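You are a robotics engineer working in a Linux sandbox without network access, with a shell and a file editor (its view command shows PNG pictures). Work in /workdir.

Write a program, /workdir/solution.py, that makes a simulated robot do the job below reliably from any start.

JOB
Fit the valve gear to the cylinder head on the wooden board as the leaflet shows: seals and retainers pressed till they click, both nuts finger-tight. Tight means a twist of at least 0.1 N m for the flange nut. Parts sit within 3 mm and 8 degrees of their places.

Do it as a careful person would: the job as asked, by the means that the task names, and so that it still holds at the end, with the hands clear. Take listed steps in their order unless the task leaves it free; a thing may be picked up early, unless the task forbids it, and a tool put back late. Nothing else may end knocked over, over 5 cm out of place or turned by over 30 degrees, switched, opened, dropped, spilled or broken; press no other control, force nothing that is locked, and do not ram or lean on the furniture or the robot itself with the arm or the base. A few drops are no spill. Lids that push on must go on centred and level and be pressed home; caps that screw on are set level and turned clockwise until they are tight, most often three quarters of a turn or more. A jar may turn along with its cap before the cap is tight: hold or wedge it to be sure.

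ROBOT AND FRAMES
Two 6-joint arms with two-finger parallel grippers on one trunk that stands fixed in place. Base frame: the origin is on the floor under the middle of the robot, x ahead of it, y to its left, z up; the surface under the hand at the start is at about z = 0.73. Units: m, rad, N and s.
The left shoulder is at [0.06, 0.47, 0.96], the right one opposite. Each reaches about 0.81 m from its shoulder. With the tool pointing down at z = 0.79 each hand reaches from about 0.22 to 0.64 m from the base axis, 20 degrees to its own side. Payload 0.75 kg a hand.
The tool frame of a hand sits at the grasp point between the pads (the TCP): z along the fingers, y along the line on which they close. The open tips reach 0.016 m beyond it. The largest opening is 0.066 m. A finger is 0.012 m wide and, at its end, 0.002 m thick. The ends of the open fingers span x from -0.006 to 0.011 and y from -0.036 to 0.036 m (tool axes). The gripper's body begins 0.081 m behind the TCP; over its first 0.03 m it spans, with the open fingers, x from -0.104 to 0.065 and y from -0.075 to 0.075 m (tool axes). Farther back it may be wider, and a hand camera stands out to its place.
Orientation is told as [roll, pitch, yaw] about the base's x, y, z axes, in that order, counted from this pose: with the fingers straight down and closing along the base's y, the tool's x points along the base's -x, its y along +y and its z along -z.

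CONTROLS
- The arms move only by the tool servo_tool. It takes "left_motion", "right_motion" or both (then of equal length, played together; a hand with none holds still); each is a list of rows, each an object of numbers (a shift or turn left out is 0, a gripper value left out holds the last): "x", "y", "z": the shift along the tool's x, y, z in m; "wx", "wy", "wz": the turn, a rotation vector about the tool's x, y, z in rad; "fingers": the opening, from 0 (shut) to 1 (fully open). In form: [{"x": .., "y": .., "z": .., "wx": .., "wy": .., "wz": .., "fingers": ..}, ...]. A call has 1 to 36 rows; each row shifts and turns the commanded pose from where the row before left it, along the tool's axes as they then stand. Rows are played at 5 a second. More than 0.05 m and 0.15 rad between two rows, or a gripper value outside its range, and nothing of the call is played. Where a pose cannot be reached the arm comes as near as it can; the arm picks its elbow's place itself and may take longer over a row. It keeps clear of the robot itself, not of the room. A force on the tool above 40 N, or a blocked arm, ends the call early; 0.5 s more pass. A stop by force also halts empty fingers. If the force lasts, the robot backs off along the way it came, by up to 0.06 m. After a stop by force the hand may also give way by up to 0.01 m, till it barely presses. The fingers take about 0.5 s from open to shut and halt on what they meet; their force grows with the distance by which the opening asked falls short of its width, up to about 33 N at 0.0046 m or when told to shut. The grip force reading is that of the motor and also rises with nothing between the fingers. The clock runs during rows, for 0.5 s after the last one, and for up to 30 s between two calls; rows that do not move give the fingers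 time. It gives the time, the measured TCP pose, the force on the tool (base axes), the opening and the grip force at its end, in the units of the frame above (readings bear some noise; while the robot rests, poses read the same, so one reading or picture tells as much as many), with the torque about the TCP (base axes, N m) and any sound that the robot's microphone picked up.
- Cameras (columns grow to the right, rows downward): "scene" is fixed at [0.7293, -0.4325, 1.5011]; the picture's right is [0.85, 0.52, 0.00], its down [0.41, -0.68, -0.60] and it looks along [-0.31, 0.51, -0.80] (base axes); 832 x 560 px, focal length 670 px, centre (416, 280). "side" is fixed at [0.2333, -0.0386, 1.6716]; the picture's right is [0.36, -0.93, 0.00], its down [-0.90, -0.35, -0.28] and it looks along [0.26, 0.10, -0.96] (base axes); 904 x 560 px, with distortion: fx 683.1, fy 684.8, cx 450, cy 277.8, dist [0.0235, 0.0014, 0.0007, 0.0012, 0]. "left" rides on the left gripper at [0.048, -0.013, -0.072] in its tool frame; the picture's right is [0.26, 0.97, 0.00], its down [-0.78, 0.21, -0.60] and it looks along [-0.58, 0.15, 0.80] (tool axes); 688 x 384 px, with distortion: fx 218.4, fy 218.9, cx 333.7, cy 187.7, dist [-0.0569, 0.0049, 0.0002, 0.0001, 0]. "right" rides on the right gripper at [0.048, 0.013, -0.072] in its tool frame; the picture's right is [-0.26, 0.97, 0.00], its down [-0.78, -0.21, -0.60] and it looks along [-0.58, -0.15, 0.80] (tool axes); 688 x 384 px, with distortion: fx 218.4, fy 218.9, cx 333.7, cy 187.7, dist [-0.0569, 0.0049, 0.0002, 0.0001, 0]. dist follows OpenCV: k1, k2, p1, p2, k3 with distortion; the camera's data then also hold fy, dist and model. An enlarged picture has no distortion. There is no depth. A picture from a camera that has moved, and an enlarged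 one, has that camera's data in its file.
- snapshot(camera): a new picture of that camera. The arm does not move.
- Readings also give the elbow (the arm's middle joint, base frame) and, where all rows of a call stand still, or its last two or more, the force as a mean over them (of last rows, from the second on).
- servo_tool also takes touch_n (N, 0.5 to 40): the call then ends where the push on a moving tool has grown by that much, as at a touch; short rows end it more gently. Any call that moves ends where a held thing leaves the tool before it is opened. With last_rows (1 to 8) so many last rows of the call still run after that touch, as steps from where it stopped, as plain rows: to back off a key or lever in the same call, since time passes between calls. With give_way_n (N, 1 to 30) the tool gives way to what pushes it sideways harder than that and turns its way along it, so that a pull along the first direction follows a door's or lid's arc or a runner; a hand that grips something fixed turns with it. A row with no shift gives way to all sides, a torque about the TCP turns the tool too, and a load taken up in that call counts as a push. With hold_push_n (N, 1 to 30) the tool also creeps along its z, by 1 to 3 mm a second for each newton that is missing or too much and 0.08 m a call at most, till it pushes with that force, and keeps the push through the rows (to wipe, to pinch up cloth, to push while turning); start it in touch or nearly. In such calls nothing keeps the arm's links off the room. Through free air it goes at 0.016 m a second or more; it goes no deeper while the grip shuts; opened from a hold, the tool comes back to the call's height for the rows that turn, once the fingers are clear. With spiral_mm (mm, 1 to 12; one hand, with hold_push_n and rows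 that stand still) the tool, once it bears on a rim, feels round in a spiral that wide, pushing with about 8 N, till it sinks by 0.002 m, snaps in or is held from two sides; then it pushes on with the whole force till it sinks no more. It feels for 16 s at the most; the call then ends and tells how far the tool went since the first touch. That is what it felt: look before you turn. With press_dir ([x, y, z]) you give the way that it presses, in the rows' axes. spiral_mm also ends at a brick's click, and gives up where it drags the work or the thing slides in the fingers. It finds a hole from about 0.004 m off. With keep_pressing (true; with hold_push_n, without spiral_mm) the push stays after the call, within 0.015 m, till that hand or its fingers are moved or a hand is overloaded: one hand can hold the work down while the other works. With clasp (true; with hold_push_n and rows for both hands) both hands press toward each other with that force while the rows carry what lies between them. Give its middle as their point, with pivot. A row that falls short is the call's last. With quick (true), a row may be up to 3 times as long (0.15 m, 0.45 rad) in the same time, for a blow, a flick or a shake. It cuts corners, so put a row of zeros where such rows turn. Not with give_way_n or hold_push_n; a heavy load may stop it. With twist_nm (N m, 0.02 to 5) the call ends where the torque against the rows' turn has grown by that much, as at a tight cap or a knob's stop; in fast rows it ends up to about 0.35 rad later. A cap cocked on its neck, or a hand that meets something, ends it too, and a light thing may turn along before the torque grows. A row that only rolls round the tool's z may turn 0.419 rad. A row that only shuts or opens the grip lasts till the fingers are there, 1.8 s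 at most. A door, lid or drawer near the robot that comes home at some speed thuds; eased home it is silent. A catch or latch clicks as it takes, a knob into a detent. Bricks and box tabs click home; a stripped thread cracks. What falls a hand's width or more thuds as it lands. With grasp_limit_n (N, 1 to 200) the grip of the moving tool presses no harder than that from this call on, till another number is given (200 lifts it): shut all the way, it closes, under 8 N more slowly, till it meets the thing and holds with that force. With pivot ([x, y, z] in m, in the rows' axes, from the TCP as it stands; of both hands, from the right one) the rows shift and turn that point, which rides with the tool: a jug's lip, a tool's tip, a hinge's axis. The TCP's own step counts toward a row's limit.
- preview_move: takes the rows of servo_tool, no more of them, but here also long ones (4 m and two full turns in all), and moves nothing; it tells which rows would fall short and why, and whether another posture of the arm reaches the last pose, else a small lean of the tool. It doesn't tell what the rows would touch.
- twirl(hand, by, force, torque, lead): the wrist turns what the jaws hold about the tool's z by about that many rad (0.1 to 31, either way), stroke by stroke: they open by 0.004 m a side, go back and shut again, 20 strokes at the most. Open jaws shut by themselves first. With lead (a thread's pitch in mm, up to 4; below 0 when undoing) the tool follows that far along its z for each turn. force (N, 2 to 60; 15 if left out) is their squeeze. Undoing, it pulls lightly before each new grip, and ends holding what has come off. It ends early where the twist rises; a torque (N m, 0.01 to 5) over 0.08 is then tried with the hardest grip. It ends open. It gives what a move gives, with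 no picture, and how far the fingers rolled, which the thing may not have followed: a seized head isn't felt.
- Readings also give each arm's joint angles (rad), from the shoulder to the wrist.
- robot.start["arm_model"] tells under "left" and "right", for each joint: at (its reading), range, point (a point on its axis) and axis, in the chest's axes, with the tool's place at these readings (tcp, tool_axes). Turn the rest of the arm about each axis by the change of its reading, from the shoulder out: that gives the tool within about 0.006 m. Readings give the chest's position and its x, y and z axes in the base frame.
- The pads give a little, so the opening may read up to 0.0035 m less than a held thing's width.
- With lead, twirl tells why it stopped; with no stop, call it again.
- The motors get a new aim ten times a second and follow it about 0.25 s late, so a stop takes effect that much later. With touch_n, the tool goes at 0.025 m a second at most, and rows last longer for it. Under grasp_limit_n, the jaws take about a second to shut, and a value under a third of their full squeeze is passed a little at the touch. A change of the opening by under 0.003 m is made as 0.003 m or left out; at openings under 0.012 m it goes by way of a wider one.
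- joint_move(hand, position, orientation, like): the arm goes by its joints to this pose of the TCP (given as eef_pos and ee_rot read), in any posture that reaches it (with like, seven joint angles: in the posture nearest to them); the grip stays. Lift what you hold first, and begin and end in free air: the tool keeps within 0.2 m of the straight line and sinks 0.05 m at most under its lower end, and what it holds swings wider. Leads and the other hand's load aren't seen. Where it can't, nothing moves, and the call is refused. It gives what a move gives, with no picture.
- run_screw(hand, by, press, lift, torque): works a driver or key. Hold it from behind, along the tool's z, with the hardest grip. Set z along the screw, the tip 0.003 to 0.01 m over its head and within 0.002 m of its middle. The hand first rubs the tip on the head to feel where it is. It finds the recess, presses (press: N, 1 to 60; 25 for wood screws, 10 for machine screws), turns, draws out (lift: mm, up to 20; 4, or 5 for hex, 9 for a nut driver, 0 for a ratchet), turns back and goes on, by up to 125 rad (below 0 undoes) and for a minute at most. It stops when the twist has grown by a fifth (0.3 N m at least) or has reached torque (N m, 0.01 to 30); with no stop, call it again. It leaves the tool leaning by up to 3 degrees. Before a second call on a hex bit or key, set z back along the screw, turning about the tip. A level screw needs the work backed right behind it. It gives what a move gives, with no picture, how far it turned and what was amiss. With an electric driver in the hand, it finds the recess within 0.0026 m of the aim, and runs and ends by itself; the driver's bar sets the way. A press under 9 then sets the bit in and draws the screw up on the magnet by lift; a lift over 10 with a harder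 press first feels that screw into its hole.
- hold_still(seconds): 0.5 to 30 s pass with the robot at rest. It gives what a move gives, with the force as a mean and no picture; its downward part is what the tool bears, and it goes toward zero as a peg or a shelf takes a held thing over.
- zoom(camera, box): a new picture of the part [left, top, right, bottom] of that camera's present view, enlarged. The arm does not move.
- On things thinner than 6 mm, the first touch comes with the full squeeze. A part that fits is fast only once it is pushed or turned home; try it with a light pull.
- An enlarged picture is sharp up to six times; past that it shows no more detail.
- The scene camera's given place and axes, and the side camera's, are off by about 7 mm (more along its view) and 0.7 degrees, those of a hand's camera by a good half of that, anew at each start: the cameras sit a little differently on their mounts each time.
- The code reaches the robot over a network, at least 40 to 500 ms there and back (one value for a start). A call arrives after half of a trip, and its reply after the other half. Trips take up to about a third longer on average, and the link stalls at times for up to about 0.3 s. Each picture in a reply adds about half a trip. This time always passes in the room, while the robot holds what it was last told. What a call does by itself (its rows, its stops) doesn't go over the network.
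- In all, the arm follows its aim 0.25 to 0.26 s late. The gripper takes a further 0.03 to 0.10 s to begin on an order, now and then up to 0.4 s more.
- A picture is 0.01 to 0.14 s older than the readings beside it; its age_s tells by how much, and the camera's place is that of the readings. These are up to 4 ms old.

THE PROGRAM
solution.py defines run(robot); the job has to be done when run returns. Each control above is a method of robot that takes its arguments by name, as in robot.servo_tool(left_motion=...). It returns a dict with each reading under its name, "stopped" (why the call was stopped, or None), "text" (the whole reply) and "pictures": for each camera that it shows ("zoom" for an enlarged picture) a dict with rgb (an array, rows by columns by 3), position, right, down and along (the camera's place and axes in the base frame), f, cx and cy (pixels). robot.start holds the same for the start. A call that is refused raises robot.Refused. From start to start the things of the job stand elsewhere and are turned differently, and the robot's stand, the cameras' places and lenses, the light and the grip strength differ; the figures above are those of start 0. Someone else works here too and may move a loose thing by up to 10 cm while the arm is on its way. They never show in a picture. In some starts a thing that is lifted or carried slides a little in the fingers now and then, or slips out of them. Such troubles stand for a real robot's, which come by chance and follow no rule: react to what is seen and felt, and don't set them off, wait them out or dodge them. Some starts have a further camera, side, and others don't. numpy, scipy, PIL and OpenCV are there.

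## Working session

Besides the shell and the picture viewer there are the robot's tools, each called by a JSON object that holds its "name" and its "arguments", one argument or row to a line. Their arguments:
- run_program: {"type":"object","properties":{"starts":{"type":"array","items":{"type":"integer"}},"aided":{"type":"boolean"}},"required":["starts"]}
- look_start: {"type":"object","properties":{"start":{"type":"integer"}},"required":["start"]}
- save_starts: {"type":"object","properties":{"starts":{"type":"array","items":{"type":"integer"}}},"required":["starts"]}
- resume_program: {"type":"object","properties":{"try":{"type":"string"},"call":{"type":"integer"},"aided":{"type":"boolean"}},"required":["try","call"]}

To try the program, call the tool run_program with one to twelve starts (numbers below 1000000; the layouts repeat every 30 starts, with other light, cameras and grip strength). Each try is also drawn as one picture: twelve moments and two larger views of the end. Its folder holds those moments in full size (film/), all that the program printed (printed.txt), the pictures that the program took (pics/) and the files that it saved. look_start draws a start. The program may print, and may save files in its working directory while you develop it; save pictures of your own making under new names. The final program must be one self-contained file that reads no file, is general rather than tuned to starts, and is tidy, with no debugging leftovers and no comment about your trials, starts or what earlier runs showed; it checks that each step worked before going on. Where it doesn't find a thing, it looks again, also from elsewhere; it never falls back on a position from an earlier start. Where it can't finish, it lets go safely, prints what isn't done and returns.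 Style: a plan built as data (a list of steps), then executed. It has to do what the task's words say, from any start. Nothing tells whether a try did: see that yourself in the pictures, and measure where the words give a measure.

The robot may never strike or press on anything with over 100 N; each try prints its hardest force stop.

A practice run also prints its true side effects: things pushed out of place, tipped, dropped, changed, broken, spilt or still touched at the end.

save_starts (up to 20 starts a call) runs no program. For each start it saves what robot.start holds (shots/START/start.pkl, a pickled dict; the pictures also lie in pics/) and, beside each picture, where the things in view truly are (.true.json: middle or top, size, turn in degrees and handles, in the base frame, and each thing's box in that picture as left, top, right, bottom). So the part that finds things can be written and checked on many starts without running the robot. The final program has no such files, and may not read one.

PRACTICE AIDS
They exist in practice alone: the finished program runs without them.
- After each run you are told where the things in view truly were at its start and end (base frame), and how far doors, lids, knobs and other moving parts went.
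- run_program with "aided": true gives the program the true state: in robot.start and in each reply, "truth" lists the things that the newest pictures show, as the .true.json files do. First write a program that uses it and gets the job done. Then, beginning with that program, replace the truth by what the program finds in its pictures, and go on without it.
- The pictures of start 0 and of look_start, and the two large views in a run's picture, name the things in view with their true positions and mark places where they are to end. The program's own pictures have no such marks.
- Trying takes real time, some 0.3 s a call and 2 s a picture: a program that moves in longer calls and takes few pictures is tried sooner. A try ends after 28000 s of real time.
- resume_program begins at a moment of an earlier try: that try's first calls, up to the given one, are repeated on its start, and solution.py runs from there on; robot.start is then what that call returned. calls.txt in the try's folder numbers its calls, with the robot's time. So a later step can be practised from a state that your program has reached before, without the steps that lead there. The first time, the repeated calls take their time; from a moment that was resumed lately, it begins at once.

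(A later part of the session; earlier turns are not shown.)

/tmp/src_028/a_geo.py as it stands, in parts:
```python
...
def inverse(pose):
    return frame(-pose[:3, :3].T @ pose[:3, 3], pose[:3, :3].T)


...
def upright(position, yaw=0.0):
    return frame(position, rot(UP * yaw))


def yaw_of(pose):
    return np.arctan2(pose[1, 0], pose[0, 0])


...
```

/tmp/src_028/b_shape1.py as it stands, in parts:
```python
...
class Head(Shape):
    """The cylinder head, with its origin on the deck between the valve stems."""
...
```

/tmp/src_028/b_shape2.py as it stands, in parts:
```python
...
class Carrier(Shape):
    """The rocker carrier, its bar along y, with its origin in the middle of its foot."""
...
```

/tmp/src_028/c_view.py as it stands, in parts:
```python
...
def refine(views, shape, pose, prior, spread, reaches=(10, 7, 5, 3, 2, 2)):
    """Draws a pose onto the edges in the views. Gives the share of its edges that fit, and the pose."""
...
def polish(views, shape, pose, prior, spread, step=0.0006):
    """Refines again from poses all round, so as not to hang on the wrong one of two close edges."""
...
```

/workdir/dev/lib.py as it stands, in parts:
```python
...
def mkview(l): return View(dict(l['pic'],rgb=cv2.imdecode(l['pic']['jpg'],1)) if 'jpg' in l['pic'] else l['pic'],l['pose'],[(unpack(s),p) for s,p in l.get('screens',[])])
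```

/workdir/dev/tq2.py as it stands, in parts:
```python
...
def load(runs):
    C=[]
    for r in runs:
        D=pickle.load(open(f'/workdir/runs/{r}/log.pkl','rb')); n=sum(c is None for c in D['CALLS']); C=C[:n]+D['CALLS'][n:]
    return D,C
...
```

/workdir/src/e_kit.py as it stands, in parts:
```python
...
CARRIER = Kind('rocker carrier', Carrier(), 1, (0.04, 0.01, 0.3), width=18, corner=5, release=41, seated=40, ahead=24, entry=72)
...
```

View /workdir/v/a.png

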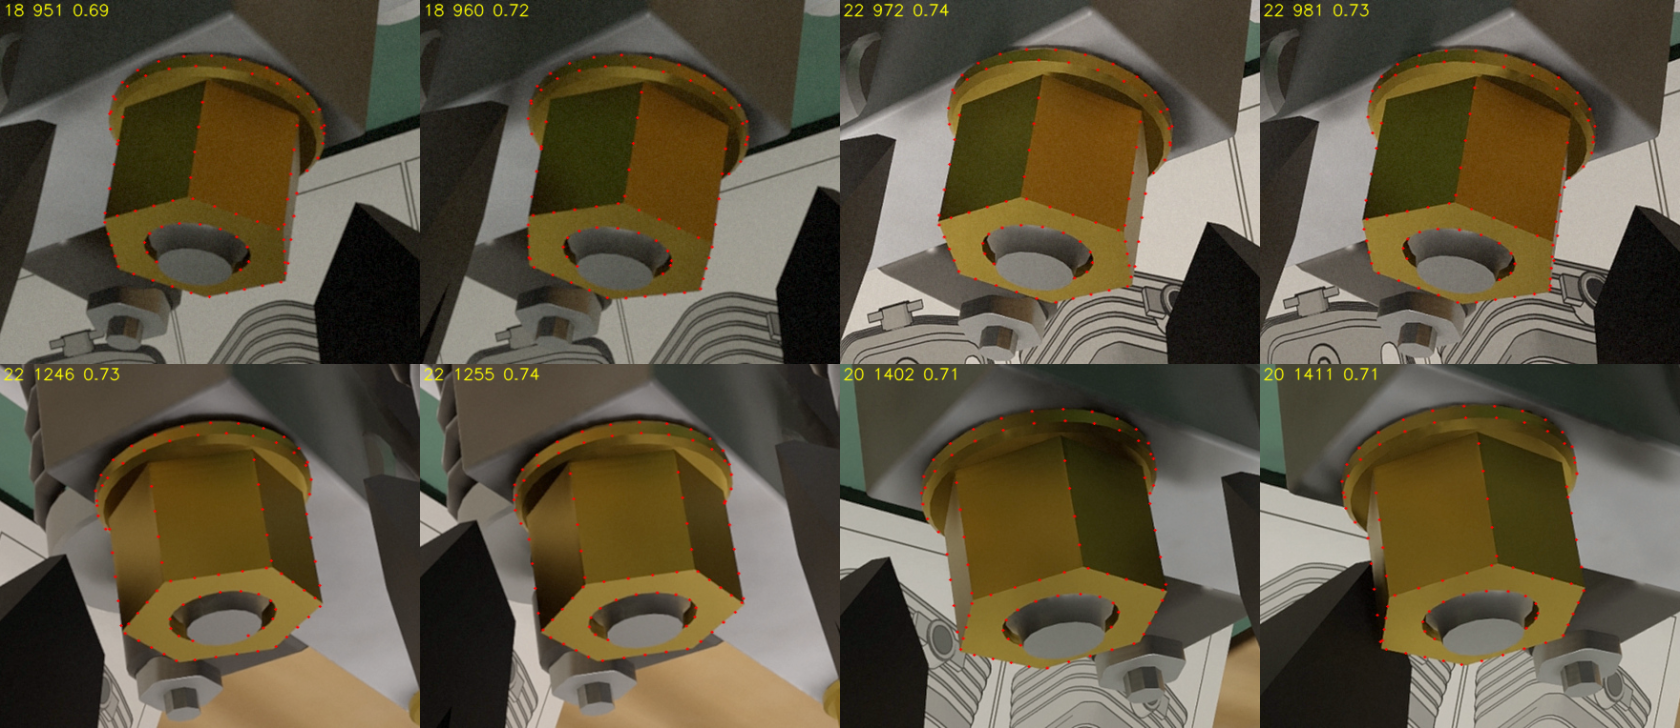

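```bash
cd /workdir/dev && cat > t50.py <<'E'
from lib import *
np.set_printoptions(precision=1)
head=Head(); cases=[]
for r in sorted(glob.glob('/workdir/runs/028_*')):
    D=pickle.load(open(f'{r}/log.pkl','rb')); downs=[int(n.split()[0]) for n in D['NOTES'] if ' down T' in n]; holds=[int(n.split()[0]) for n in D['NOTES'] if ' hold ' in n]; hp=None
    L=[l for l in D['LOG'] if l['tag']=='rocker carrier' and l['call'] in holds]; first=L[0]
    for l in D['LOG']:
        if l['tag']=='head': hp=upright(l['fit'][:3,3],yaw_of(l['fit']))
        if l['tag']=='rocker carrier' and l['call'] in downs:
            v=mkview(l); v.screens=[s for s in v.screens if not isinstance(s[0],Head)]+[(CARRIER.shape,l['fit'])]
            sc,p=refine([v],head,hp,hp,[0.002]*3+[0.005,0.005,0.02],(8,6,4,3,2,2)); cases.append((mkview(l),l['fit'],p,mkview(first),first['fit'],first['prior'],mkview(L[1]),L[1]['fit']))
for kw in ({},dict(width=8.9,height=17.95),dict(width=8.85,height=18.0),dict(width=8.85,height=17.85),dict(width=8.98,height=17.85),dict(length=41.6),dict(length=42.2)):
    sh=Carrier(**kw); out=[]
    for v,fit,hp,v0,f0,pr,v1,f1 in cases:
        sp=[0.001]*3+[0.05]*3
        for _ in range(3): s,fit=polish([v],sh,fit,fit,sp); s0,f0=polish([v0],sh,f0,f0,sp); s1,f1=polish([v1],sh,f1,f1,sp)
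        out.append(((inverse(hp)@fit)[1,3]*1e3,(f0-pr)[1,3]*1e3,((inverse(v1.pose)@f1)-(inverse(v0.pose)@pr))[2,3]*1e3,s*10))
    out=np.array(out); print(kw); 
    for c in out.T: print('   ',c,round(c.mean(),2),round(c.std(),2))
E
python3 t50.py
```

```text
{}
    [ 0.5  0.9  0.8 -0.6  0.8 -0.3 -1.  -0.3  1.   0.7] 0.24 0.68
    [ 0.1  0.1 -0.5  0.4  0.1  1.1 -0.7  0.5 -0.6  0.5] 0.1 0.55
    [1.7 1.4 0.4 0.5 1.9 1.3 1.4 0.5 0.9 2.1] 1.21 0.58
    [7.1 6.8 6.7 7.2 6.9 7.5 7.5 7.6 7.  7.2] 7.16 0.3
{'width': 8.9, 'height': 17.95}
    [-0.1  0.4  0.4 -1.3  0.1 -1.  -1.7 -1.   0.5  0. ] -0.36 0.75
    [-0.5 -0.5 -1.  -0.2 -0.6  0.4 -1.3 -0.4 -1.2 -0.4] -0.55 0.49
    [ 1.2  1.1  0.2 -0.2  1.5  0.5  1.1 -0.2  0.5  1.7] 0.74 0.66
    [7.  6.8 6.7 7.2 6.8 7.5 7.4 7.6 6.9 7.2] 7.11 0.31
{'width': 8.85, 'height': 18.0}
    [-0.6  0.2  0.5 -1.7 -0.5 -1.4  0.3 -1.3  0.4 -0.8] -0.5 0.78
    [-0.8 -0.6 -1.3 -1.1 -0.9  0.1 -1.3 -1.  -1.3 -0.6] -0.9 0.4
    [ 1.2  1.3  0.6 -0.7  0.2  0.1  1.4 -0.6  0.5  1.7] 0.58 0.79
    [6.6 6.6 6.6 7.2 6.5 7.5 7.  7.7 6.5 6.8] 6.89 0.41
{'width': 8.85, 'height': 17.85}
    [-0.5  0.   0.1 -1.7 -0.2 -1.4 -0.8 -1.3  0.1 -0.3] -0.61 0.65
    [-0.9 -0.8 -1.3 -0.6 -1.   0.  -1.6 -0.3 -1.6 -0.8] -0.9 0.5
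    [ 0.8  0.8 -0.1 -0.7  1.2 -0.   0.7 -0.6  0.1  1.3] 0.33 0.67
    [7.  6.7 6.7 7.2 6.8 7.5 7.3 7.6 6.8 7.1] 7.08 0.31
{'width': 8.98, 'height': 17.85}
    [ 0.3  0.4  0.3 -0.4  0.5 -0.1 -0.8 -0.1  0.7  0.3] 0.1 0.42
    [ 0.4  0.4  0.1 -0.   0.3  1.3  0.9  0.4 -0.2  0.9] 0.44 0.44
    [ 0.7  0.8 -0.   0.7  1.2  1.5  0.6  0.6  0.   1.3] 0.74 0.47
    [7.3 6.9 6.9 7.7 7.2 8.  8.  8.  7.2 7.5] 7.47 0.41
{'length': 41.6}
    [ 0.3  0.6  0.5 -0.9  0.5 -0.6 -0.9 -0.6  0.7  0.4] -0.01 0.62
    [-0.1 -0.2  0.   0.1 -0.2  0.9 -1.   0.4 -0.9  0.3] -0.08 0.56
    [1.3 0.9 0.  0.8 1.6 1.5 0.8 0.5 0.2 1.4] 0.91 0.54
    [6.9 6.7 6.5 7.1 6.7 7.3 7.5 7.5 6.9 7.1] 7.03 0.33
{'length': 42.2}
    [ 0.8  1.2  1.1 -0.3  1.1 -0.  -0.7 -0.   1.3  1. ] 0.53 0.7
    [ 0.4  0.4 -0.2  0.5  0.4  1.3 -0.3  0.3 -0.3  0.4] 0.28 0.47
    [2.1 2.  0.8 0.8 2.2 1.5 0.3 0.8 1.4 2.6] 1.45 0.73
    [7.1 6.8 6.7 7.2 6.9 7.5 7.5 7.6 7.1 7.2] 7.17 0.3
```

```bash
cd /workdir && wc -l src/*.py && cat src/e_kit.py && cat src/i_fit.py
```

```text
   98 src/a_geo.py
  122 src/b_shape1.py
  122 src/b_shape2.py
  211 src/c_view.py
  271 src/d_arm.py
   77 src/e_kit.py
  126 src/f_cell.py
  213 src/g_parts.py
  227 src/h_work.py
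  147 src/i_fit.py
   48 src/j_plan.py
 1662 total
# ---------------------------------------------------------------- the kit (sizes in mm)

@dataclass(eq=False)
class Kind:
    name: str
    shape: Shape
    count: int
    tint: tuple         # how warm, how green and how bright it is
    width: float        # across the grip
    corner: float       # of the fingertips, above its foot
    release: float      # height of its foot above the deck where it is let go
    seated: float       # the same where it belongs
    stand: float = 0.0  # height of its foot above the board where it lies ready
    ahead: float = 2.0  # of its middle, before the corner of the fingertips
    entry: float = 46.0  # height of its post
    fullest: float = 1.6  # how much fuller than its tint it may look

    @property
    def turns(self):
        """The turns about its axis at which it is worth looking for."""
        count = {INNER: 8, OUTER: 8, NUT: 4}.get(self, 1)
        return self.shape.period * np.arange(count) / count

    def grasp(self, tilt):
        """The tool's pose on a part that stands at the origin."""
        axes = leaning(0, tilt)
        return frame((np.array([-self.ahead, 0, self.corner]) - axes @ Fingers.CORNER) * MM, axes)

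    def likeness(self, rgb):
        """How well colours suit it; a fuller shade of its own hue does too."""
        total = rgb.sum(-1) + 20
        red, green, blue = np.moveaxis(rgb, -1, 0) / total
        hue = np.stack([red - blue, (2 * green - red - blue) / 1.73], -1) / [0.11, 0.045]
        own = np.array(self.tint[:2]) / [0.11, 0.045]
        gap = hue - own * np.clip(hue @ own / (own @ own), 1, self.fullest)[..., None]
        return np.exp(-0.5 * (np.square(gap).sum(-1) + ((np.log(total / 330) - self.tint[2]) / 0.6) ** 2)).astype(np.float32)


SEAT = Kind('spring seat', Ring([(13.87, 0), (13.87, 0.7), (13.2, 1.8), (6.54, 1.8), (6.54, 4.6), (6.2, 4.95)],
                                [(13.87, 0.4), (6.54, 1.8), (6.54, 4.6), (5.41, 4.95)], (10, 1.8)),
            2, (0.28, 0.08, 0.1), width=27.7, corner=-3.5, release=9, seated=0, stand=8)
SEAL = Kind('stem seal', Ring([(6.33, 0), (6.33, 5.76), (6.19, 5.76), (6.19, 11.43), (5.5, 12)],
                              [(6.33, 0), (6.33, 5.76), (6.33, 8.65), (6.33, 9.69), (6.19, 11.43), (2.9, 12)], (4.3, 12)),
            2, (-0.005, 0.17, -0.45), width=12.6, corner=4, release=15, seated=11, fullest=2.3)
INNER = Kind('inner spring', Spring(8.41, 1.0, (0, 0.75, 7.25, 8), (1, 2.2, 31.8, 33)),
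             2, (-0.24, -0.065, -0.4), width=18.8, corner=20, release=3.3, seated=1.8)
OUTER = Kind('outer spring', Spring(12.0, 1.5, (0, 0.75, 5.25, 6), (1.5, 3.3, 30.7, 32.5)),
             2, (0.11, 0.01, -0.6), width=27, corner=20, release=3.3, seated=1.8)
RETAINER = Kind('retainer', Ring([(6, 0), (6, 5.82), (13.5, 5.82), (13.5, 10.89), (13.02, 11.5)],
                                 [(13.5, 5.82), (13.5, 10.89), (13.02, 11.5), (5.69, 11.5), (2.98, 11.5)], (9.5, 11.5)),
                2, (0.04, 0.01, 0.3), width=27, corner=4, release=32.7, seated=32)
CARRIER = Kind('rocker carrier', Carrier(), 1, (0.04, 0.01, 0.3), width=18, corner=5, release=41, seated=40, ahead=24, entry=72)
NUT = Kind('flange nut', Nut(), 2, (0.31, 0.07, -0.2), width=14.1, corner=5, release=67, seated=65.3, entry=72)
KINDS = (SEAT, SEAL, INNER, OUTER, RETAINER, CARRIER, NUT)
NUT_HOME, PITCH = 58.1, 1.25 * MM
TIP = Fingers.CORNER * MM
TILTS = np.array([25, 30, 35, 40]) * DEG
TRIES = 6
TABLE_MIDDLE = np.array([0.53, 0, TABLE + BOARD + Head.HEIGHT * MM])  # at the height of the head's deck
STATIONS = ((0, 15, 0, 150), (0, 32, 0, 115), (-30, 40, 0, 120), (30, 40, 0, 120), (15, 25, 25, 130),
            (-15, 25, -25, 130), (-35, 50, 0, 150), (25, 50, 0, 150), (0, 8, 0, 180))
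SURVEY = (((0, 0.15), (0.05, 0.19)), ((-0.1, 0.08), (-0.06, 0.27), (0.08, 0.08)), ((-0.18, 0.02), (-0.18, 0.18), (0.06, 0.3)))
AIMS = ((-0.2, 0), (-0.5, 0), (0.4, 0), (-1.1, 0), (-0.3, 0.9), (-0.3, -0.9), (1.1, 0), (-0.2, 0), (-1.8, 0),
        (0.7, 1.5), (0.7, -1.5), (-1.1, 1.5), (-1.1, -1.5), (1.8, 0))


@dataclass(eq=False)
class Part:
    kind: Kind
    pose: np.ndarray
    score: float = 0.0
    post: tuple = None       # where on the head it goes, once it has been picked up
    held: np.ndarray = None  # its pose in the frame of the tool that holds it
    source: np.ndarray = None  # the pose that it was picked up from
    clicks: int = 0          # how many clicks had been heard by then


class Fitter(Handler):
    """The work on the head."""

    def fit(self, kind, post):
        """Puts a part on its post, unless one sits there already."""
        part = self.fitted(kind, post)
        if part is not None and self.inspect(part):
            return
        if part in self.parts:
            arm = self.regrip(part)
            axes, start = arm.tool()[:3, :3], self.level_of(part.pose) + 4
        else:
            part, arm, tilt = self.choose(kind, post)
            self.pick(arm, part, tilt)
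            part.post = post
            axes, start = self.bring(arm), kind.entry + 4
        self.thread(arm, axes, start)
        self.let_go(arm)
        self.rise_to(arm, max(kind.seated + kind.shape.height / MM + 8, 35))
        self.sight_head(arm, self.place_of(post, 30))
        score, pose = self.find_on_post(arm, part, kind.seated)
        if score > 0.35 and self.is_seated(kind, pose):
            part.pose = pose
        elif not self.inspect(part):
            raise Trouble(f'the {kind.name} is not seen in its place')

    def bring(self, arm):
        """Takes the held part over its post. Gives the tool's axes that suit its way down, as it lies in the fingers."""
        part, axes = arm.load, None
        for _ in range(3):
            grasp = inverse(part.held)
            grasp = upright([0, 0, 0], np.arctan2(grasp[0, 1], grasp[1, 1])) @ grasp
            cost, heading = self.post_stance(arm, part.kind, part.post, grasp)
            note('bring', round(cost, 1), round(heading / DEG) % 360)
            if cost > 12:
                raise Trouble(f'the {part.kind.name} lies badly in the fingers')
            axes, before = rot(UP * heading) @ grasp[:3, :3], part.held
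            self.travel(arm, self.tool_for(part, self.place_of(part.post, part.kind.entry + 16), axes))
            self.check_hold(arm)
            if before[:3, 2] @ part.held[:3, 2] > np.cos(4 * DEG):
                break
        return axes

    def thread(self, arm, axes, start):
        """Lowers the held part along its post, lifting it and aiming anew where it sticks."""
        part, kind, post = arm.load, arm.load.kind, arm.load.post
        outward = unit((self.place_of(post, 0) - arm.shoulder) * [1, 1, 0])
        off_centre = np.zeros(3)
        if kind is OUTER:
            off_centre[:2] = 0.7 * (carry(self.fitted(INNER, post).pose, INNER.shape.middle) - self.place_of(post, 0))[:2]
        for ahead, aside in AIMS:
            self.sight_head(arm, self.place_of(post, kind.entry - 10))
            foot, aim = part.held[:3, 3], off_centre + (ahead * outward + aside * np.cross(UP, outward)) * MM
            arm.hover(self.tool_for(part, self.place_of(post, start) + aim, axes), foot, 0.0007)
            done = arm.lower(foot, self.place_of(post, kind.release) + aim, 0.006, sway=0.002)
            self.check_hold(arm)
            pose = arm.tool() @ part.held
            note('down', done, (inverse(self.head_pose) @ pose)[:3, 3] * 1e3, 'lag', round(arm.lag(foot) * 1e3, 1))
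            if self.level_of(pose) < kind.release + 1.2:
                return
            start = min(self.level_of(pose), kind.entry) + 4
            arm.press(0, foot)
        raise Trouble(f'the {kind.name} does not go down its post')

    def press(self, kind, post):
        """Presses a part home, a fingertip on each side of the stem, till it clicks."""
        part, (arm, tilt, heading) = self.fitted(kind, post), self.stand_by(kind, post)
        axes, top = leaning(heading, tilt), self.level_of(part.pose) + kind.shape.height / MM
        self.travel(arm, frame(self.place_of(post, top + 16) - axes @ TIP, axes), 0.02)
        self.sight_head(arm, self.place_of(post, 30))
        arm.hover(frame(self.place_of(post, top + 5) - axes @ TIP, axes), TIP, 0.001)
        arm.set_fingers(0.0073 if kind is SEAL else 0.013)
        if arm.lower(TIP, self.place_of(post, top - 3), 0.003):
            raise Trouble(f'the fingers missed the {kind.name}')
        note('touch', (arm.place(TIP) - self.place_of(post, top)) * 1e3, arm.width)
        for force in range(8, 45, 4):
            if not arm.press(force, TIP) or self.link.clicks > part.clicks:
                break
            note('press', force, (arm.place(TIP) - self.place_of(post, top)) * 1e3, arm.reply.get(arm.name + '_mean force'))
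        note('pressed', force, (arm.place(TIP) - self.place_of(post, top)) * 1e3, arm.reply.get(arm.name + '_mean force'))
        arm.press(0, TIP)
        self.rise_to(arm, top + 10)
        arm.set_fingers(0.02)
        if self.link.clicks == part.clicks:
            raise Trouble(f'the {kind.name} did not click')

    def tighten(self, kind, post):
        """Runs a nut down in strokes about its own axis, till it stays behind the twisting fingers."""
        nut, tilt, opening, anchor = self.fitted(kind, post), 35 * DEG, 0.026, self.place_of(post, 0)
        arm = min(self.arms, key=lambda arm: np.linalg.norm(anchor - arm.shoulder))
        middle = arm.heading_to(anchor)
        self.travel(arm, upright(nut.pose[:3, 3] + UP * 0.02, middle + 30 * DEG) @ kind.grasp(tilt), opening)
        friction, twist, near = 0.0, 0.0, False
        for stroke in range(70):
            self.sight_head(arm, nut.pose[:3, 3])
            if near or stroke % 3 == 0:
                slip = self.sight_nut(arm, nut)
                note('nut', stroke, round(self.level_of(nut.pose), 1), 'slipped', round(slip / DEG), 'twist', round(twist, 2))
                if near and slip > 10 * DEG and twist > 0.12:
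                    return
                near = self.level_of(nut.pose) < NUT_HOME + 1.3
            heading = middle + 15 * DEG + wrapped(yaw_of(nut.pose) + 15 * DEG - middle, kind.shape.period)
            goal = upright(nut.pose[:3, 3], heading) @ kind.grasp(tilt)
            if stroke == 0:
                arm.hover(shifted(goal, UP * 0.011), TIP, 0.001)
                arm.lower(TIP, carry(goal, TIP), 0.005)
            arm.hover(goal, TIP, 0.0012)
            arm.set_fingers(0)
            if arm.width < kind.width * MM - 0.004:
                raise Trouble('the fingers missed the nut')
            # The loose head follows the hand, so each stroke steers it back to where it stood.
            pull = np.r_[np.clip(0.6 * (anchor - self.place_of(post, 0))[:2], -0.003, 0.003), -0.002]
            turn = 40 * DEG if near else heading - middle + 30 * DEG
            turn, twist = self.turn_nut(arm, nut, turn, pull, 4 if near else 1, friction)
            arm.set_fingers(opening)
            arm.move(arm.arc(nut.pose[:3, 3], turn if near else kind.shape.period))
            friction = abs(arm.twist())
        raise Trouble('the nut does not come tight')

    def sight_nut(self, arm, nut):
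        """Measures a nut on its stud anew. Gives how far it has turned less than was thought."""
        prior = upright(self.place_of(nut.post, self.level_of(nut.pose)), yaw_of(nut.pose))
        score, pose = self.sight(arm, nut, prior, 0.003, [0.001, 0.001, 0.002, 0.02, 0.02, 0.3], NUT.turns)
        if score < 0.3:
            raise Trouble('the nut is not seen on its stud')
        nut.pose = upright(pose[:3, 3], yaw_of(pose))
        return (yaw_of(pose) - yaw_of(prior) + 10 * DEG) % NUT.shape.period - 10 * DEG

    def turn_nut(self, arm, nut, angle, shift, stages, friction):
        """Turns the gripped nut clockwise, stopping once it has resisted twice. Gives the turn and the highest twist."""
        centre, start, twists = nut.pose[:3, 3], arm.tool(), []
        while len(twists) < stages and sum(twist > 0.15 for twist in twists) < 2:
            arm.follow(arm.rows(arm.arc(centre + shift * len(twists) / stages, -angle / stages, shift / stages)) + [STILL])
            twists.append(arm.twist() - friction)
        turn = -difference(arm.tool(), start)[5]
        note('turn', round(turn / DEG), np.array(twists) * 100, arm.width, (arm.tool() @ inverse(start) @ nut.pose - nut.pose)[:3, 3] * 1e3, 'pull', shift * 1e3)
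        nut.pose = upright(centre - UP * PITCH * turn / (2 * np.pi), yaw_of(nut.pose) - turn)
        return turn, max(twists)

    def withdraw(self):
        """Takes both hands aside, empty."""
        for arm in self.arms:
            if arm.load is not None:
                self.put_back(arm)
            self.clear(arm)
```

```bash
cd /workdir && cat src/f_cell.py && cat src/j_plan.py
```

```text
# ---------------------------------------------------------------- the robot at its bench

class Bench:
    """The robot, what it knows of the things before it, and how it gets about among them."""

    def __init__(self, robot):
        self.link = Link(robot)
        self.arms = [Arm(self.link, name) for name in ('left', 'right')]
        self.head, self.head_pose, self.board = Head(), None, None
        self.parts, self.setbacks = [], []

    def place_of(self, post, level):
        return carry(self.head_pose, np.array([*post, level]) * MM)

    def level_of(self, pose):
        return (pose[2, 3] - self.head_pose[2, 3]) / MM

    def move_head(self, pose):
        for part in self.parts:
            if part.post is not None:
                part.pose = pose @ inverse(self.head_pose) @ part.pose
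        self.head_pose = pose

    def standing(self, without=None):
        """The shapes and poses of the head and of the parts that no hand holds."""
        things = [(part.kind.shape, part.pose) for part in self.parts if part is not without and part.held is None]
        return things if without is self.head else things + [(self.head, self.head_pose)]

    def view(self, arm, point, radius, target=None):
        """A picture from a hand's camera, with all that may hide the target."""
        view = arm.look(point, radius)
        view.screens = [(shape, pose) for shape, pose in self.standing(target) if np.linalg.norm(pose[:3, 3] - point) < 0.13]
        view.screens.append((Fingers(arm.width + 0.001), arm.tool()))
        if arm.load not in (None, target):
            view.screens.append((arm.load.kind.shape, arm.tool() @ arm.load.held))
        return view

    def obstacles(self, without=None):
        columns = []
        for shape, pose in self.standing(without):
            x, y, radius, top = shape.columns().T
            columns.append(np.insert(carry(pose, np.c_[x, y, top]), 2, radius, axis=1))
        return np.vstack(columns)

    def clearance(self, arm, tool, opening, columns):
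        """How near the hand comes to each obstacle."""
        camera = carry(arm.mount, grid([-21, 0, 21], [-21, 0, 21], [-20, 3]) * MM)
        points = carry(tool, np.vstack([hand_skin(round(opening, 3)), camera]))
        points = points[points[:, 2] < columns[:, 3].max(initial=0) + 0.02, None]
        beside = np.hypot(points[..., 0] - columns[:, 0], points[..., 1] - columns[:, 1]) - columns[:, 2]
        above = points[..., 2] - columns[:, 3]
        return np.where((beside > 0) & (above > 0), np.hypot(beside, above), np.maximum(beside, above)).min(initial=1)

    def stance(self, arm, grasp, place, rise, opening, headings, columns):
        """The best heading for a grasp at a place from where the hand can rise, and what speaks against it."""
        best = (np.inf, 0.0)
        distances = np.hypot(*(columns[:, :2] - place[:2]).T)
        columns = columns[(distances > 0.003) & (distances < 0.25)]
        for heading in headings:
            if np.cos(heading - arm.heading_to(place)) < 0.3:
                continue
            tool = upright(place, heading) @ grasp
            low, high = arm.posture(tool), arm.posture(shifted(tool, UP * rise))
            if low is None or high is None:
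                continue
            room = self.clearance(arm, tool, opening, columns)
            strains = (0.6 - high[2]) / 0.15, (0.25 - low[4]) / 0.1, (low[1] + 0.08 - arm.limits[1, 1]) / 0.03
            best = min(best, (3 * np.exp(-room / 0.003) + np.exp(strains).sum() + 1.5 * low[3] ** 2, heading))
        return best

    def aloft(self, arm, tool):
        """Joint angles for the tool raised until all that it may hold clears the head."""
        corner = carry(tool, TIP)
        rise = max(0.0, self.head_pose[2, 3] + 0.105 - corner[2])
        for lean in np.arange(0, 25, 3) * DEG:
            q = arm.posture(shifted(turned(tool, corner, -lean * tool[:3, 1]), UP * rise))
            if q is not None:
                return q
        raise Trouble(f'out of the {arm.name} arm\'s reach')

    def park(self, arm):
        heading = -np.sign(arm.shoulder[1]) * 25 * DEG
        place = arm.shoulder + [0.27 * np.cos(heading), 0.27 * np.sin(heading), 0.04]
        if not arm.parked:
            arm.move(arm.swing(arm.posture(frame(place, leaning(heading, 10 * DEG)))))
        arm.parked = True

    def clear(self, arm):
        """Lifts a hand out of the work and takes it aside."""
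        if not arm.parked and self.head_pose is not None:
            arm.move(arm.line(arm.tool(self.aloft(arm, arm.tool(arm.aim)))))
        self.park(arm)

    def travel(self, arm, tool, opening=None, slant=np.zeros(3)):
        """Up, across and down to a pose, with the other arm out of the way."""
        for other in self.arms:
            if other is not arm:
                self.clear(other)
        near = shifted(tool, (UP + slant) * 0.012)
        up, over = self.aloft(arm, arm.tool(arm.aim)), self.aloft(arm, near)
        path = arm.line(arm.tool(up))
        path += arm.swing(over, path[-1]) + arm.line(near, start=over)
        arm.move(path + arm.line(tool, 0.005, path[-1]), opening)

    def rise_to(self, arm, level):
        """Lifts the fingertips straight up to a height above the deck."""
        tool = arm.tool(arm.aim)
        rise = max(self.head_pose[2, 3] + level * MM - carry(tool, TIP)[2], 0.003)
        arm.move(arm.line(shifted(tool, UP * rise), 0.008))

    def station(self, arm, point, swivel, tilt, roll, distance):
        """Joint angles at which the fingers point at a place from a distance; None if it is out of reach."""
        heading = arm.heading_to(point)
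        axes = leaning(heading + swivel * DEG, tilt * DEG) @ rot(UP * roll * DEG)
        for back in np.arange(5) * 0.02:
            q = arm.posture(frame(point - axes[:, 2] * distance * MM - back * rot(UP * heading)[:, 0], axes))
            if q is not None and q[2] > 0.6 and q[4] > 0.15:
                return q
        return None


@lru_cache(None)
def hand_skin(opening):
    return Fingers(opening).skin()


# ---------------------------------------------------------------- the plan

@dataclass(frozen=True)
class Step:
    title: str
    actions: tuple
    arguments: tuple = ()


def make_plan():
    """Getting ready, the leaflet's steps in their order, and clearing the hands."""
    plan = [Step('find the cylinder head', (Fitter.find_head, Fitter.calibrate)),
            Step('measure the left fingers', (Fitter.find_fingers,), (0,)),
            Step('measure the right fingers', (Fitter.find_fingers,), (1,))]
    put, click, screw = (Fitter.fit,), (Fitter.fit, Fitter.press), (Fitter.fit, Fitter.tighten)
    for kind, posts, actions in ((SEAT, Head.STEMS, put), (SEAL, Head.STEMS, click), (INNER, Head.STEMS, put),
                                 (OUTER, Head.STEMS, put), (RETAINER, Head.STEMS, click), (CARRIER, [(0.0, 0.0)], put),
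                                 (NUT, Head.STUDS, screw)):
        plan += [Step(f'fit {kind.name} {number} of {kind.count}', actions, (kind, post))
                 for number, post in enumerate(posts[::-1], 1)]
    return plan + [Step('take the hands clear', (Fitter.withdraw,))]


def carry_out(fitter, step):
    """Tries a step till it has worked, putting things in order after each failure. Tells whether it did."""
    fitter.setbacks = []
    for attempt in range(TRIES):
        try:
            if attempt:
                fitter.recover()
            for action in step.actions:
                action(fitter, *step.arguments)
            return True
        except Trouble as trouble:
            note('TROUBLE', trouble)
            print(f'{step.title}: {trouble}')
    return False


def run(robot):
    fitter, plan = Fitter(robot), make_plan()
    while plan and carry_out(fitter, plan[0]):
        plan.pop(0)
    if len(plan) > 1:
        carry_out(fitter, Step('let go', (Fitter.recover,)))
        if carry_out(fitter, plan[-1]):
            plan.pop()
    print('Not done: ' + ', '.join(step.title for step in plan) if plan else 'The valve gear is fitted.')
```

```bash
cd /workdir && cat src/g_parts.py
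```

```text
# ---------------------------------------------------------------- finding things

class Finder(Bench):
    """Finds the head, the errors of the arms' readings, and the parts."""

    def search_head(self, look):
        """Searches a picture of the table for the rim of the head, and enlarges each likely place. Gives the best find."""
        corner, counts, step = TABLE_MIDDLE - [0.28, 0.45, 0], (340, 600), 0.0015
        yaws, finds = np.arange(0, 360, 8) * DEG, []
        scores = sweep(look(TABLE_MIDDLE, 1.0), self.head.flat, yaws, corner, counts, step)
        for i, j in summits(scores.max(0), 3, 20):
            guess = upright(corner + [i * step, j * step, 0], yaws[scores[:, i, j].argmax()])
            view = look(carry(guess, self.head.middle), 0.085)
            for quarter in range(0, 360, 90):
                guesses = [guess @ upright([0, 0, 0], (quarter + turn) * DEG) for turn in (-8, -4, 0, 4, 8)]
                finds.append(locate([view], self.head, guesses, 0.02, [0.015] * 3 + [0.05] * 3, 0.0012, best=2))
            note('search', [round(f[0], 2) for f in finds[-4:]])
            if max(finds, key=sureness)[0] > 0.55:
                break
        return max(finds, key=sureness)

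    def likely_heads(self):
        """Where the head may stand: where it stood, then what each camera finds with the arms in one place after another."""
        if self.head_pose is not None:
            yield self.head_pose
        fixed = [partial(self.fixed_view, name) for name in ('scene', 'side') if name in self.link.start['pictures']]
        for arm in [None] + self.arms:
            looks = fixed
            if arm is not None and (q := self.station(arm, TABLE_MIDDLE, *STATIONS[0])) is not None:
                for each in self.arms:
                    self.clear(each)
                arm.move(arm.swing(q))
                looks = [arm.look] + looks
            for look in looks:
                score, pose = self.search_head(look)
                if score > 0.25:
                    yield upright(np.r_[pose[:2, 3], TABLE_MIDDLE[2]], yaw_of(pose))

    def find_head(self):
        """Makes sure from close by where the head stands and which way round."""
        for guess in self.likely_heads():
            self.move_head(guess)
            for arm in sorted(self.arms, key=lambda arm: (arm.load is not None, arm.parked)):
                q = self.station(arm, carry(guess, self.head.middle), *STATIONS[0])
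                if q is not None:
                    self.travel(arm, arm.tool(q), None if arm.load else WIDE)
                    _, score, pose = self.scan_head(arm, True, (0, np.pi))
                    note('find head', round(score, 2), difference(pose, self.head_pose) * 1e3)
                    if score > 0.42:
                        return self.move_head(upright(pose[:3, 3], yaw_of(pose)))
        raise Trouble('the cylinder head was not found')

    def fixed_view(self, name, point, radius):
        picture = self.link.zoom(name, camera_frame(self.link.start['pictures'][name]), point, radius)
        return View(picture, camera_frame(picture))

    def scan_head(self, arm, wide, turns=(0,)):
        """Looks for the whole head near where it is thought to be. Gives the view, how sure the find is, and its pose."""
        middle = carry(self.head_pose, self.head.middle)
        view = self.view(arm, middle, 0.075, self.head)
        sight = unit(middle - view.eye)
        side = unit(np.cross(UP, sight))
        steps, finds = (-1, 0, 1) if wide else (0,), []
        for turn in turns:
            pose = self.head_pose @ upright([0, 0, 0], turn)
            guesses = [shifted(turned(pose, middle, 0.07 * (a * sight + b * side + c * np.cross(sight, side))), d * 0.011 * sight)
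                       for a, b, c, d in grid(steps, steps, steps, (-1, 0, 1))]
            finds.append(locate([view], self.head, guesses, 0.035 if wide else 0.012, [0.015] * 3 + [0.06] * 3, 0.0012, best=5))
        if len(turns) > 1: note('ends', [round(f[0], 2) for f in finds])
        return view, *max(finds, key=sureness)

    def adjust(self, sightings, rough):
        """Fits both arms' errors and the head's pose to the sightings of the head. Gives how badly each of them fits."""
        size, rough = len(Arm.DOUBT), np.r_[rough[:2, 3], TABLE_MIDDLE[2], yaw_of(rough)]
        doubt = np.r_[Arm.DOUBT, Arm.DOUBT, 0.03, 0.03, 0.01, 0.1]
        middle = frame(self.head.middle)

        def misfits(x):
            x = x * doubt
            head = upright(rough[:3] + x[-4:-1], rough[3] + x[-1]) @ middle
            rows = [difference(self.arms[k].camera(q, x[k * size:(k + 1) * size]) @ seen @ middle, head)
                    for k, q, seen in sightings]
            return np.array(rows) / ([0.00015] * 3 + [0.0012] * 3)

        x = np.r_[self.arms[0].errors, self.arms[1].errors, self.head_pose[:3, 3] - rough[:3], 0] / doubt
        x = least_squares(lambda x: np.r_[misfits(x).ravel(), x], x, method='lm', xtol=1e-4, ftol=1e-4).x
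        for k, arm in enumerate(self.arms):
            arm.errors = (x * doubt)[k * size:(k + 1) * size]
        self.head_pose = upright(rough[:3] + (x * doubt)[-4:-1], rough[3] + x[-1] * doubt[-1])
        return np.abs(misfits(x)).max(1)

    def calibrate(self):
        """Each hand looks at the head from several sides, which shows the errors of its readings."""
        rough, sightings = self.head_pose, []
        for k, arm in enumerate(self.arms):
            arm.errors, count = np.zeros(len(Arm.DOUBT)), 0
            self.clear(self.arms[1 - k])
            for station in STATIONS:
                q = self.station(arm, carry(self.head_pose, self.head.middle), *station)
                if q is not None:
                    arm.move(arm.swing(q), opening=WIDE)
                    view, score, pose = self.scan_head(arm, count < 3)
                    if score > 0.4:
                        sightings.append((k, arm.q, inverse(view.pose) @ pose))
                        misfits, count = self.adjust(sightings, rough), count + 1
                        note('cal', k, round(score, 2), round(misfits.max(), 1))
                        if misfits.max() > 15:
                            del sightings[misfits.argmax()]
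                            misfits, count = self.adjust(sightings, rough), count - 1
            if count < 4:
                raise Trouble(f'the {arm.name} hand saw the head from too few sides')
        self.board = self.head_pose[2, 3] - Head.HEIGHT * MM

    def sight_head(self, arm, point):
        """Measures the head's pose anew from this hand's camera."""
        view = self.view(arm, point, 0.05, self.head)
        spread = [0.002] * 3 + [0.005, 0.005, 0.02]
        score, pose = refine([view], self.head, self.head_pose, self.head_pose, spread, (8, 6, 4, 3, 2, 2))
        if score < 0.5:
            guesses = [self.head_pose @ upright([0, 0, 0], turn * DEG) for turn in (-6, -3, 0, 3, 6)]
            score, pose = max((score, pose), locate([view], self.head, guesses, 0.012, spread, 0.0008, True, 5), key=sureness)
        keep('head', view, shape=self.head, fit=pose, score=score, prior=self.head_pose, screens=view.screens)
        note('head', round(score, 2), difference(pose, self.head_pose) * 1e3)
        if score < 0.35:
            raise Trouble('the head is not where it was')
        self.move_head(upright(pose[:3, 3], yaw_of(pose)))

    def find_fingers(self, index):
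        """Measures where a hand's fingertips are in its camera."""
        arm, steps = self.arms[index], []
        for offset in SURVEY[0] + SURVEY[1]:
            if not steps and self.overlook(arm, offset) is not None:
                for opening in (0.045, 0.016):
                    arm.set_fingers(opening)
                    view, fingers = arm.look(carry(arm.tool(), [0, 0, 0.005]), 0.028), Fingers(arm.width)
                    view.pose = inverse(arm.tool()) @ view.pose
                    guesses = [frame(UP * depth) for depth in (-0.003, 0, 0.003)]
                    _, pose = locate([view], fingers, guesses, 0.007, [0.001] * 3 + [0.004] * 3, 0.0004, True)
                    score, pose = refine([view], fingers, pose, np.eye(4), [0.002] * 3 + [0.004] * 3, (4, 3, 2, 2))
                    note('fingers', round(score, 2), difference(pose, np.eye(4)) * 1e3)
                    if score > 0.4:
                        steps.append(difference(pose, np.eye(4)))
        if not steps:
            raise Trouble(f'the {arm.name} hand\'s fingers are not seen')
        arm.grip = arm.grip @ nudged(np.eye(4), np.mean(steps, 0))

    def overlook(self, arm, offset):
        """Takes a hand as nearly above a place beside the head as it comes. Gives the place."""
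        middle = np.r_[self.head_pose[:2, 3] + np.multiply(offset, [1, np.sign(arm.shoulder[1])]), self.board]
        heading = arm.heading_to(middle) * 0.7
        for back in np.arange(0.03, 0.2, 0.02):
            q = arm.posture(frame(middle + rot(UP * heading) @ [-back, 0, 0.16], leaning(heading, 6 * DEG)))
            if q is not None and q[2] > 0.6:
                self.travel(arm, arm.tool(q), WIDE)
                return middle
        return None

    def spot(self, view, kind, middle, level):
        """What looks like parts of a kind that stand on a level round a point."""
        shape, step, counts = kind.shape, 0.0008, (380, 380)
        corner = np.r_[middle[:2] - step * counts[0] / 2, level]
        yaws = np.arange(0, shape.period, 0.2 * 0.012 / shape.radius) if kind in (NUT, CARRIER) else np.zeros(1)
        scores = sweep(view, shape.top, yaws, corner, counts, step)
        colours = kind.likeness(view.flattened(corner + UP * shape.height * 0.8, counts, step))
        colours = cv2.blur(colours, (int(kind.width * 0.7 * MM / step) | 1,) * 2)
        found = []
        for i, j in summits(scores.max(0) * (0.1 + colours), 5, 6):
            place = corner + [i * step, j * step, 0]
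            if np.hypot(*(place - self.head_pose[:3, 3])[:2]) > 0.06 and view.shows(place[None] + shape.middle)[0]:
                turns = kind.turns if kind in (INNER, OUTER) else [yaws[scores[:, i, j].argmax()]]
                score, pose = max((refine([view], shape, upright(place, yaw), upright(place, yaw),
                                          [0.002, 0.002, 0.0005, 0.002, 0.002, 0.2], (4, 3, 2, 2)) for yaw in turns), key=sureness)
                score *= min(1, 0.2 + 2 * float(colours[i, j]))
                found.append(Part(kind, upright(np.r_[pose[:2, 3], level], yaw_of(pose)), score))
        return [part for part in found if part.score > 0.3]

    def allot(self, finds, wanted):
        """Gives each wanted part a place of its own, so that all of them together suit the pictures best."""
        rated = []
        for part in sum(finds, []):
            views = sum(any(other.kind is part.kind and np.linalg.norm((other.pose - part.pose)[:3, 3]) < 0.004 for other in find)
                        for find in finds)
            doubts = sum(apart(pose, part.pose) < 0.01 for pose, *_ in self.setbacks)
            if all(apart(part.pose, other.pose) > 0.012 for other in self.parts):
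                rated.append(Part(part.kind, part.pose, part.score + 0.08 * (min(views, 3) - 1) - 0.08 * doubts))
        places = []
        for part in sorted(rated, key=lambda part: -part.score):
            place = next((place for place in places if apart(place[0].pose, part.pose) < 0.012), None)
            places.append([part]) if place is None else place.append(part)
        table = [[next((part for part in place if part.kind is kind), None) for place in places] for kind in wanted]
        rows, columns = linear_sum_assignment([[-part.score if part else 0 for part in row] for row in table])
        return [table[i][j] for i, j in zip(rows, columns) if table[i][j]]

    def survey(self):
        """Looks for the parts that are not yet found, first beside the head and then farther round it."""
        wanted = [kind for kind in KINDS for _ in range(kind.count - sum(part.kind is kind for part in self.parts))]
        finds = []
        for offsets in SURVEY:
            for arm in sorted(self.arms, key=lambda arm: arm.parked):
                for offset in offsets:
                    if (middle := self.overlook(arm, offset)) is not None:
                        view = arm.look(middle, 0.12)
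                        view.screens = [(Fingers(arm.width), arm.tool())]
                        keep('over', view)
                        finds.append([part for kind in KINDS if kind in wanted
                                      for part in self.spot(view, kind, middle, self.board + kind.stand * MM)])
            chosen = self.allot(finds, wanted)
            note('parts', [(p.kind.name[:2] + p.kind.name[-2:], *np.round(p.pose[:3, 3] * 1e3).astype(int).tolist(), round(p.score, 2)) for p in chosen])
            if sum(part.score > 0.42 for part in chosen) == len(wanted):
                break
        self.parts += chosen
```

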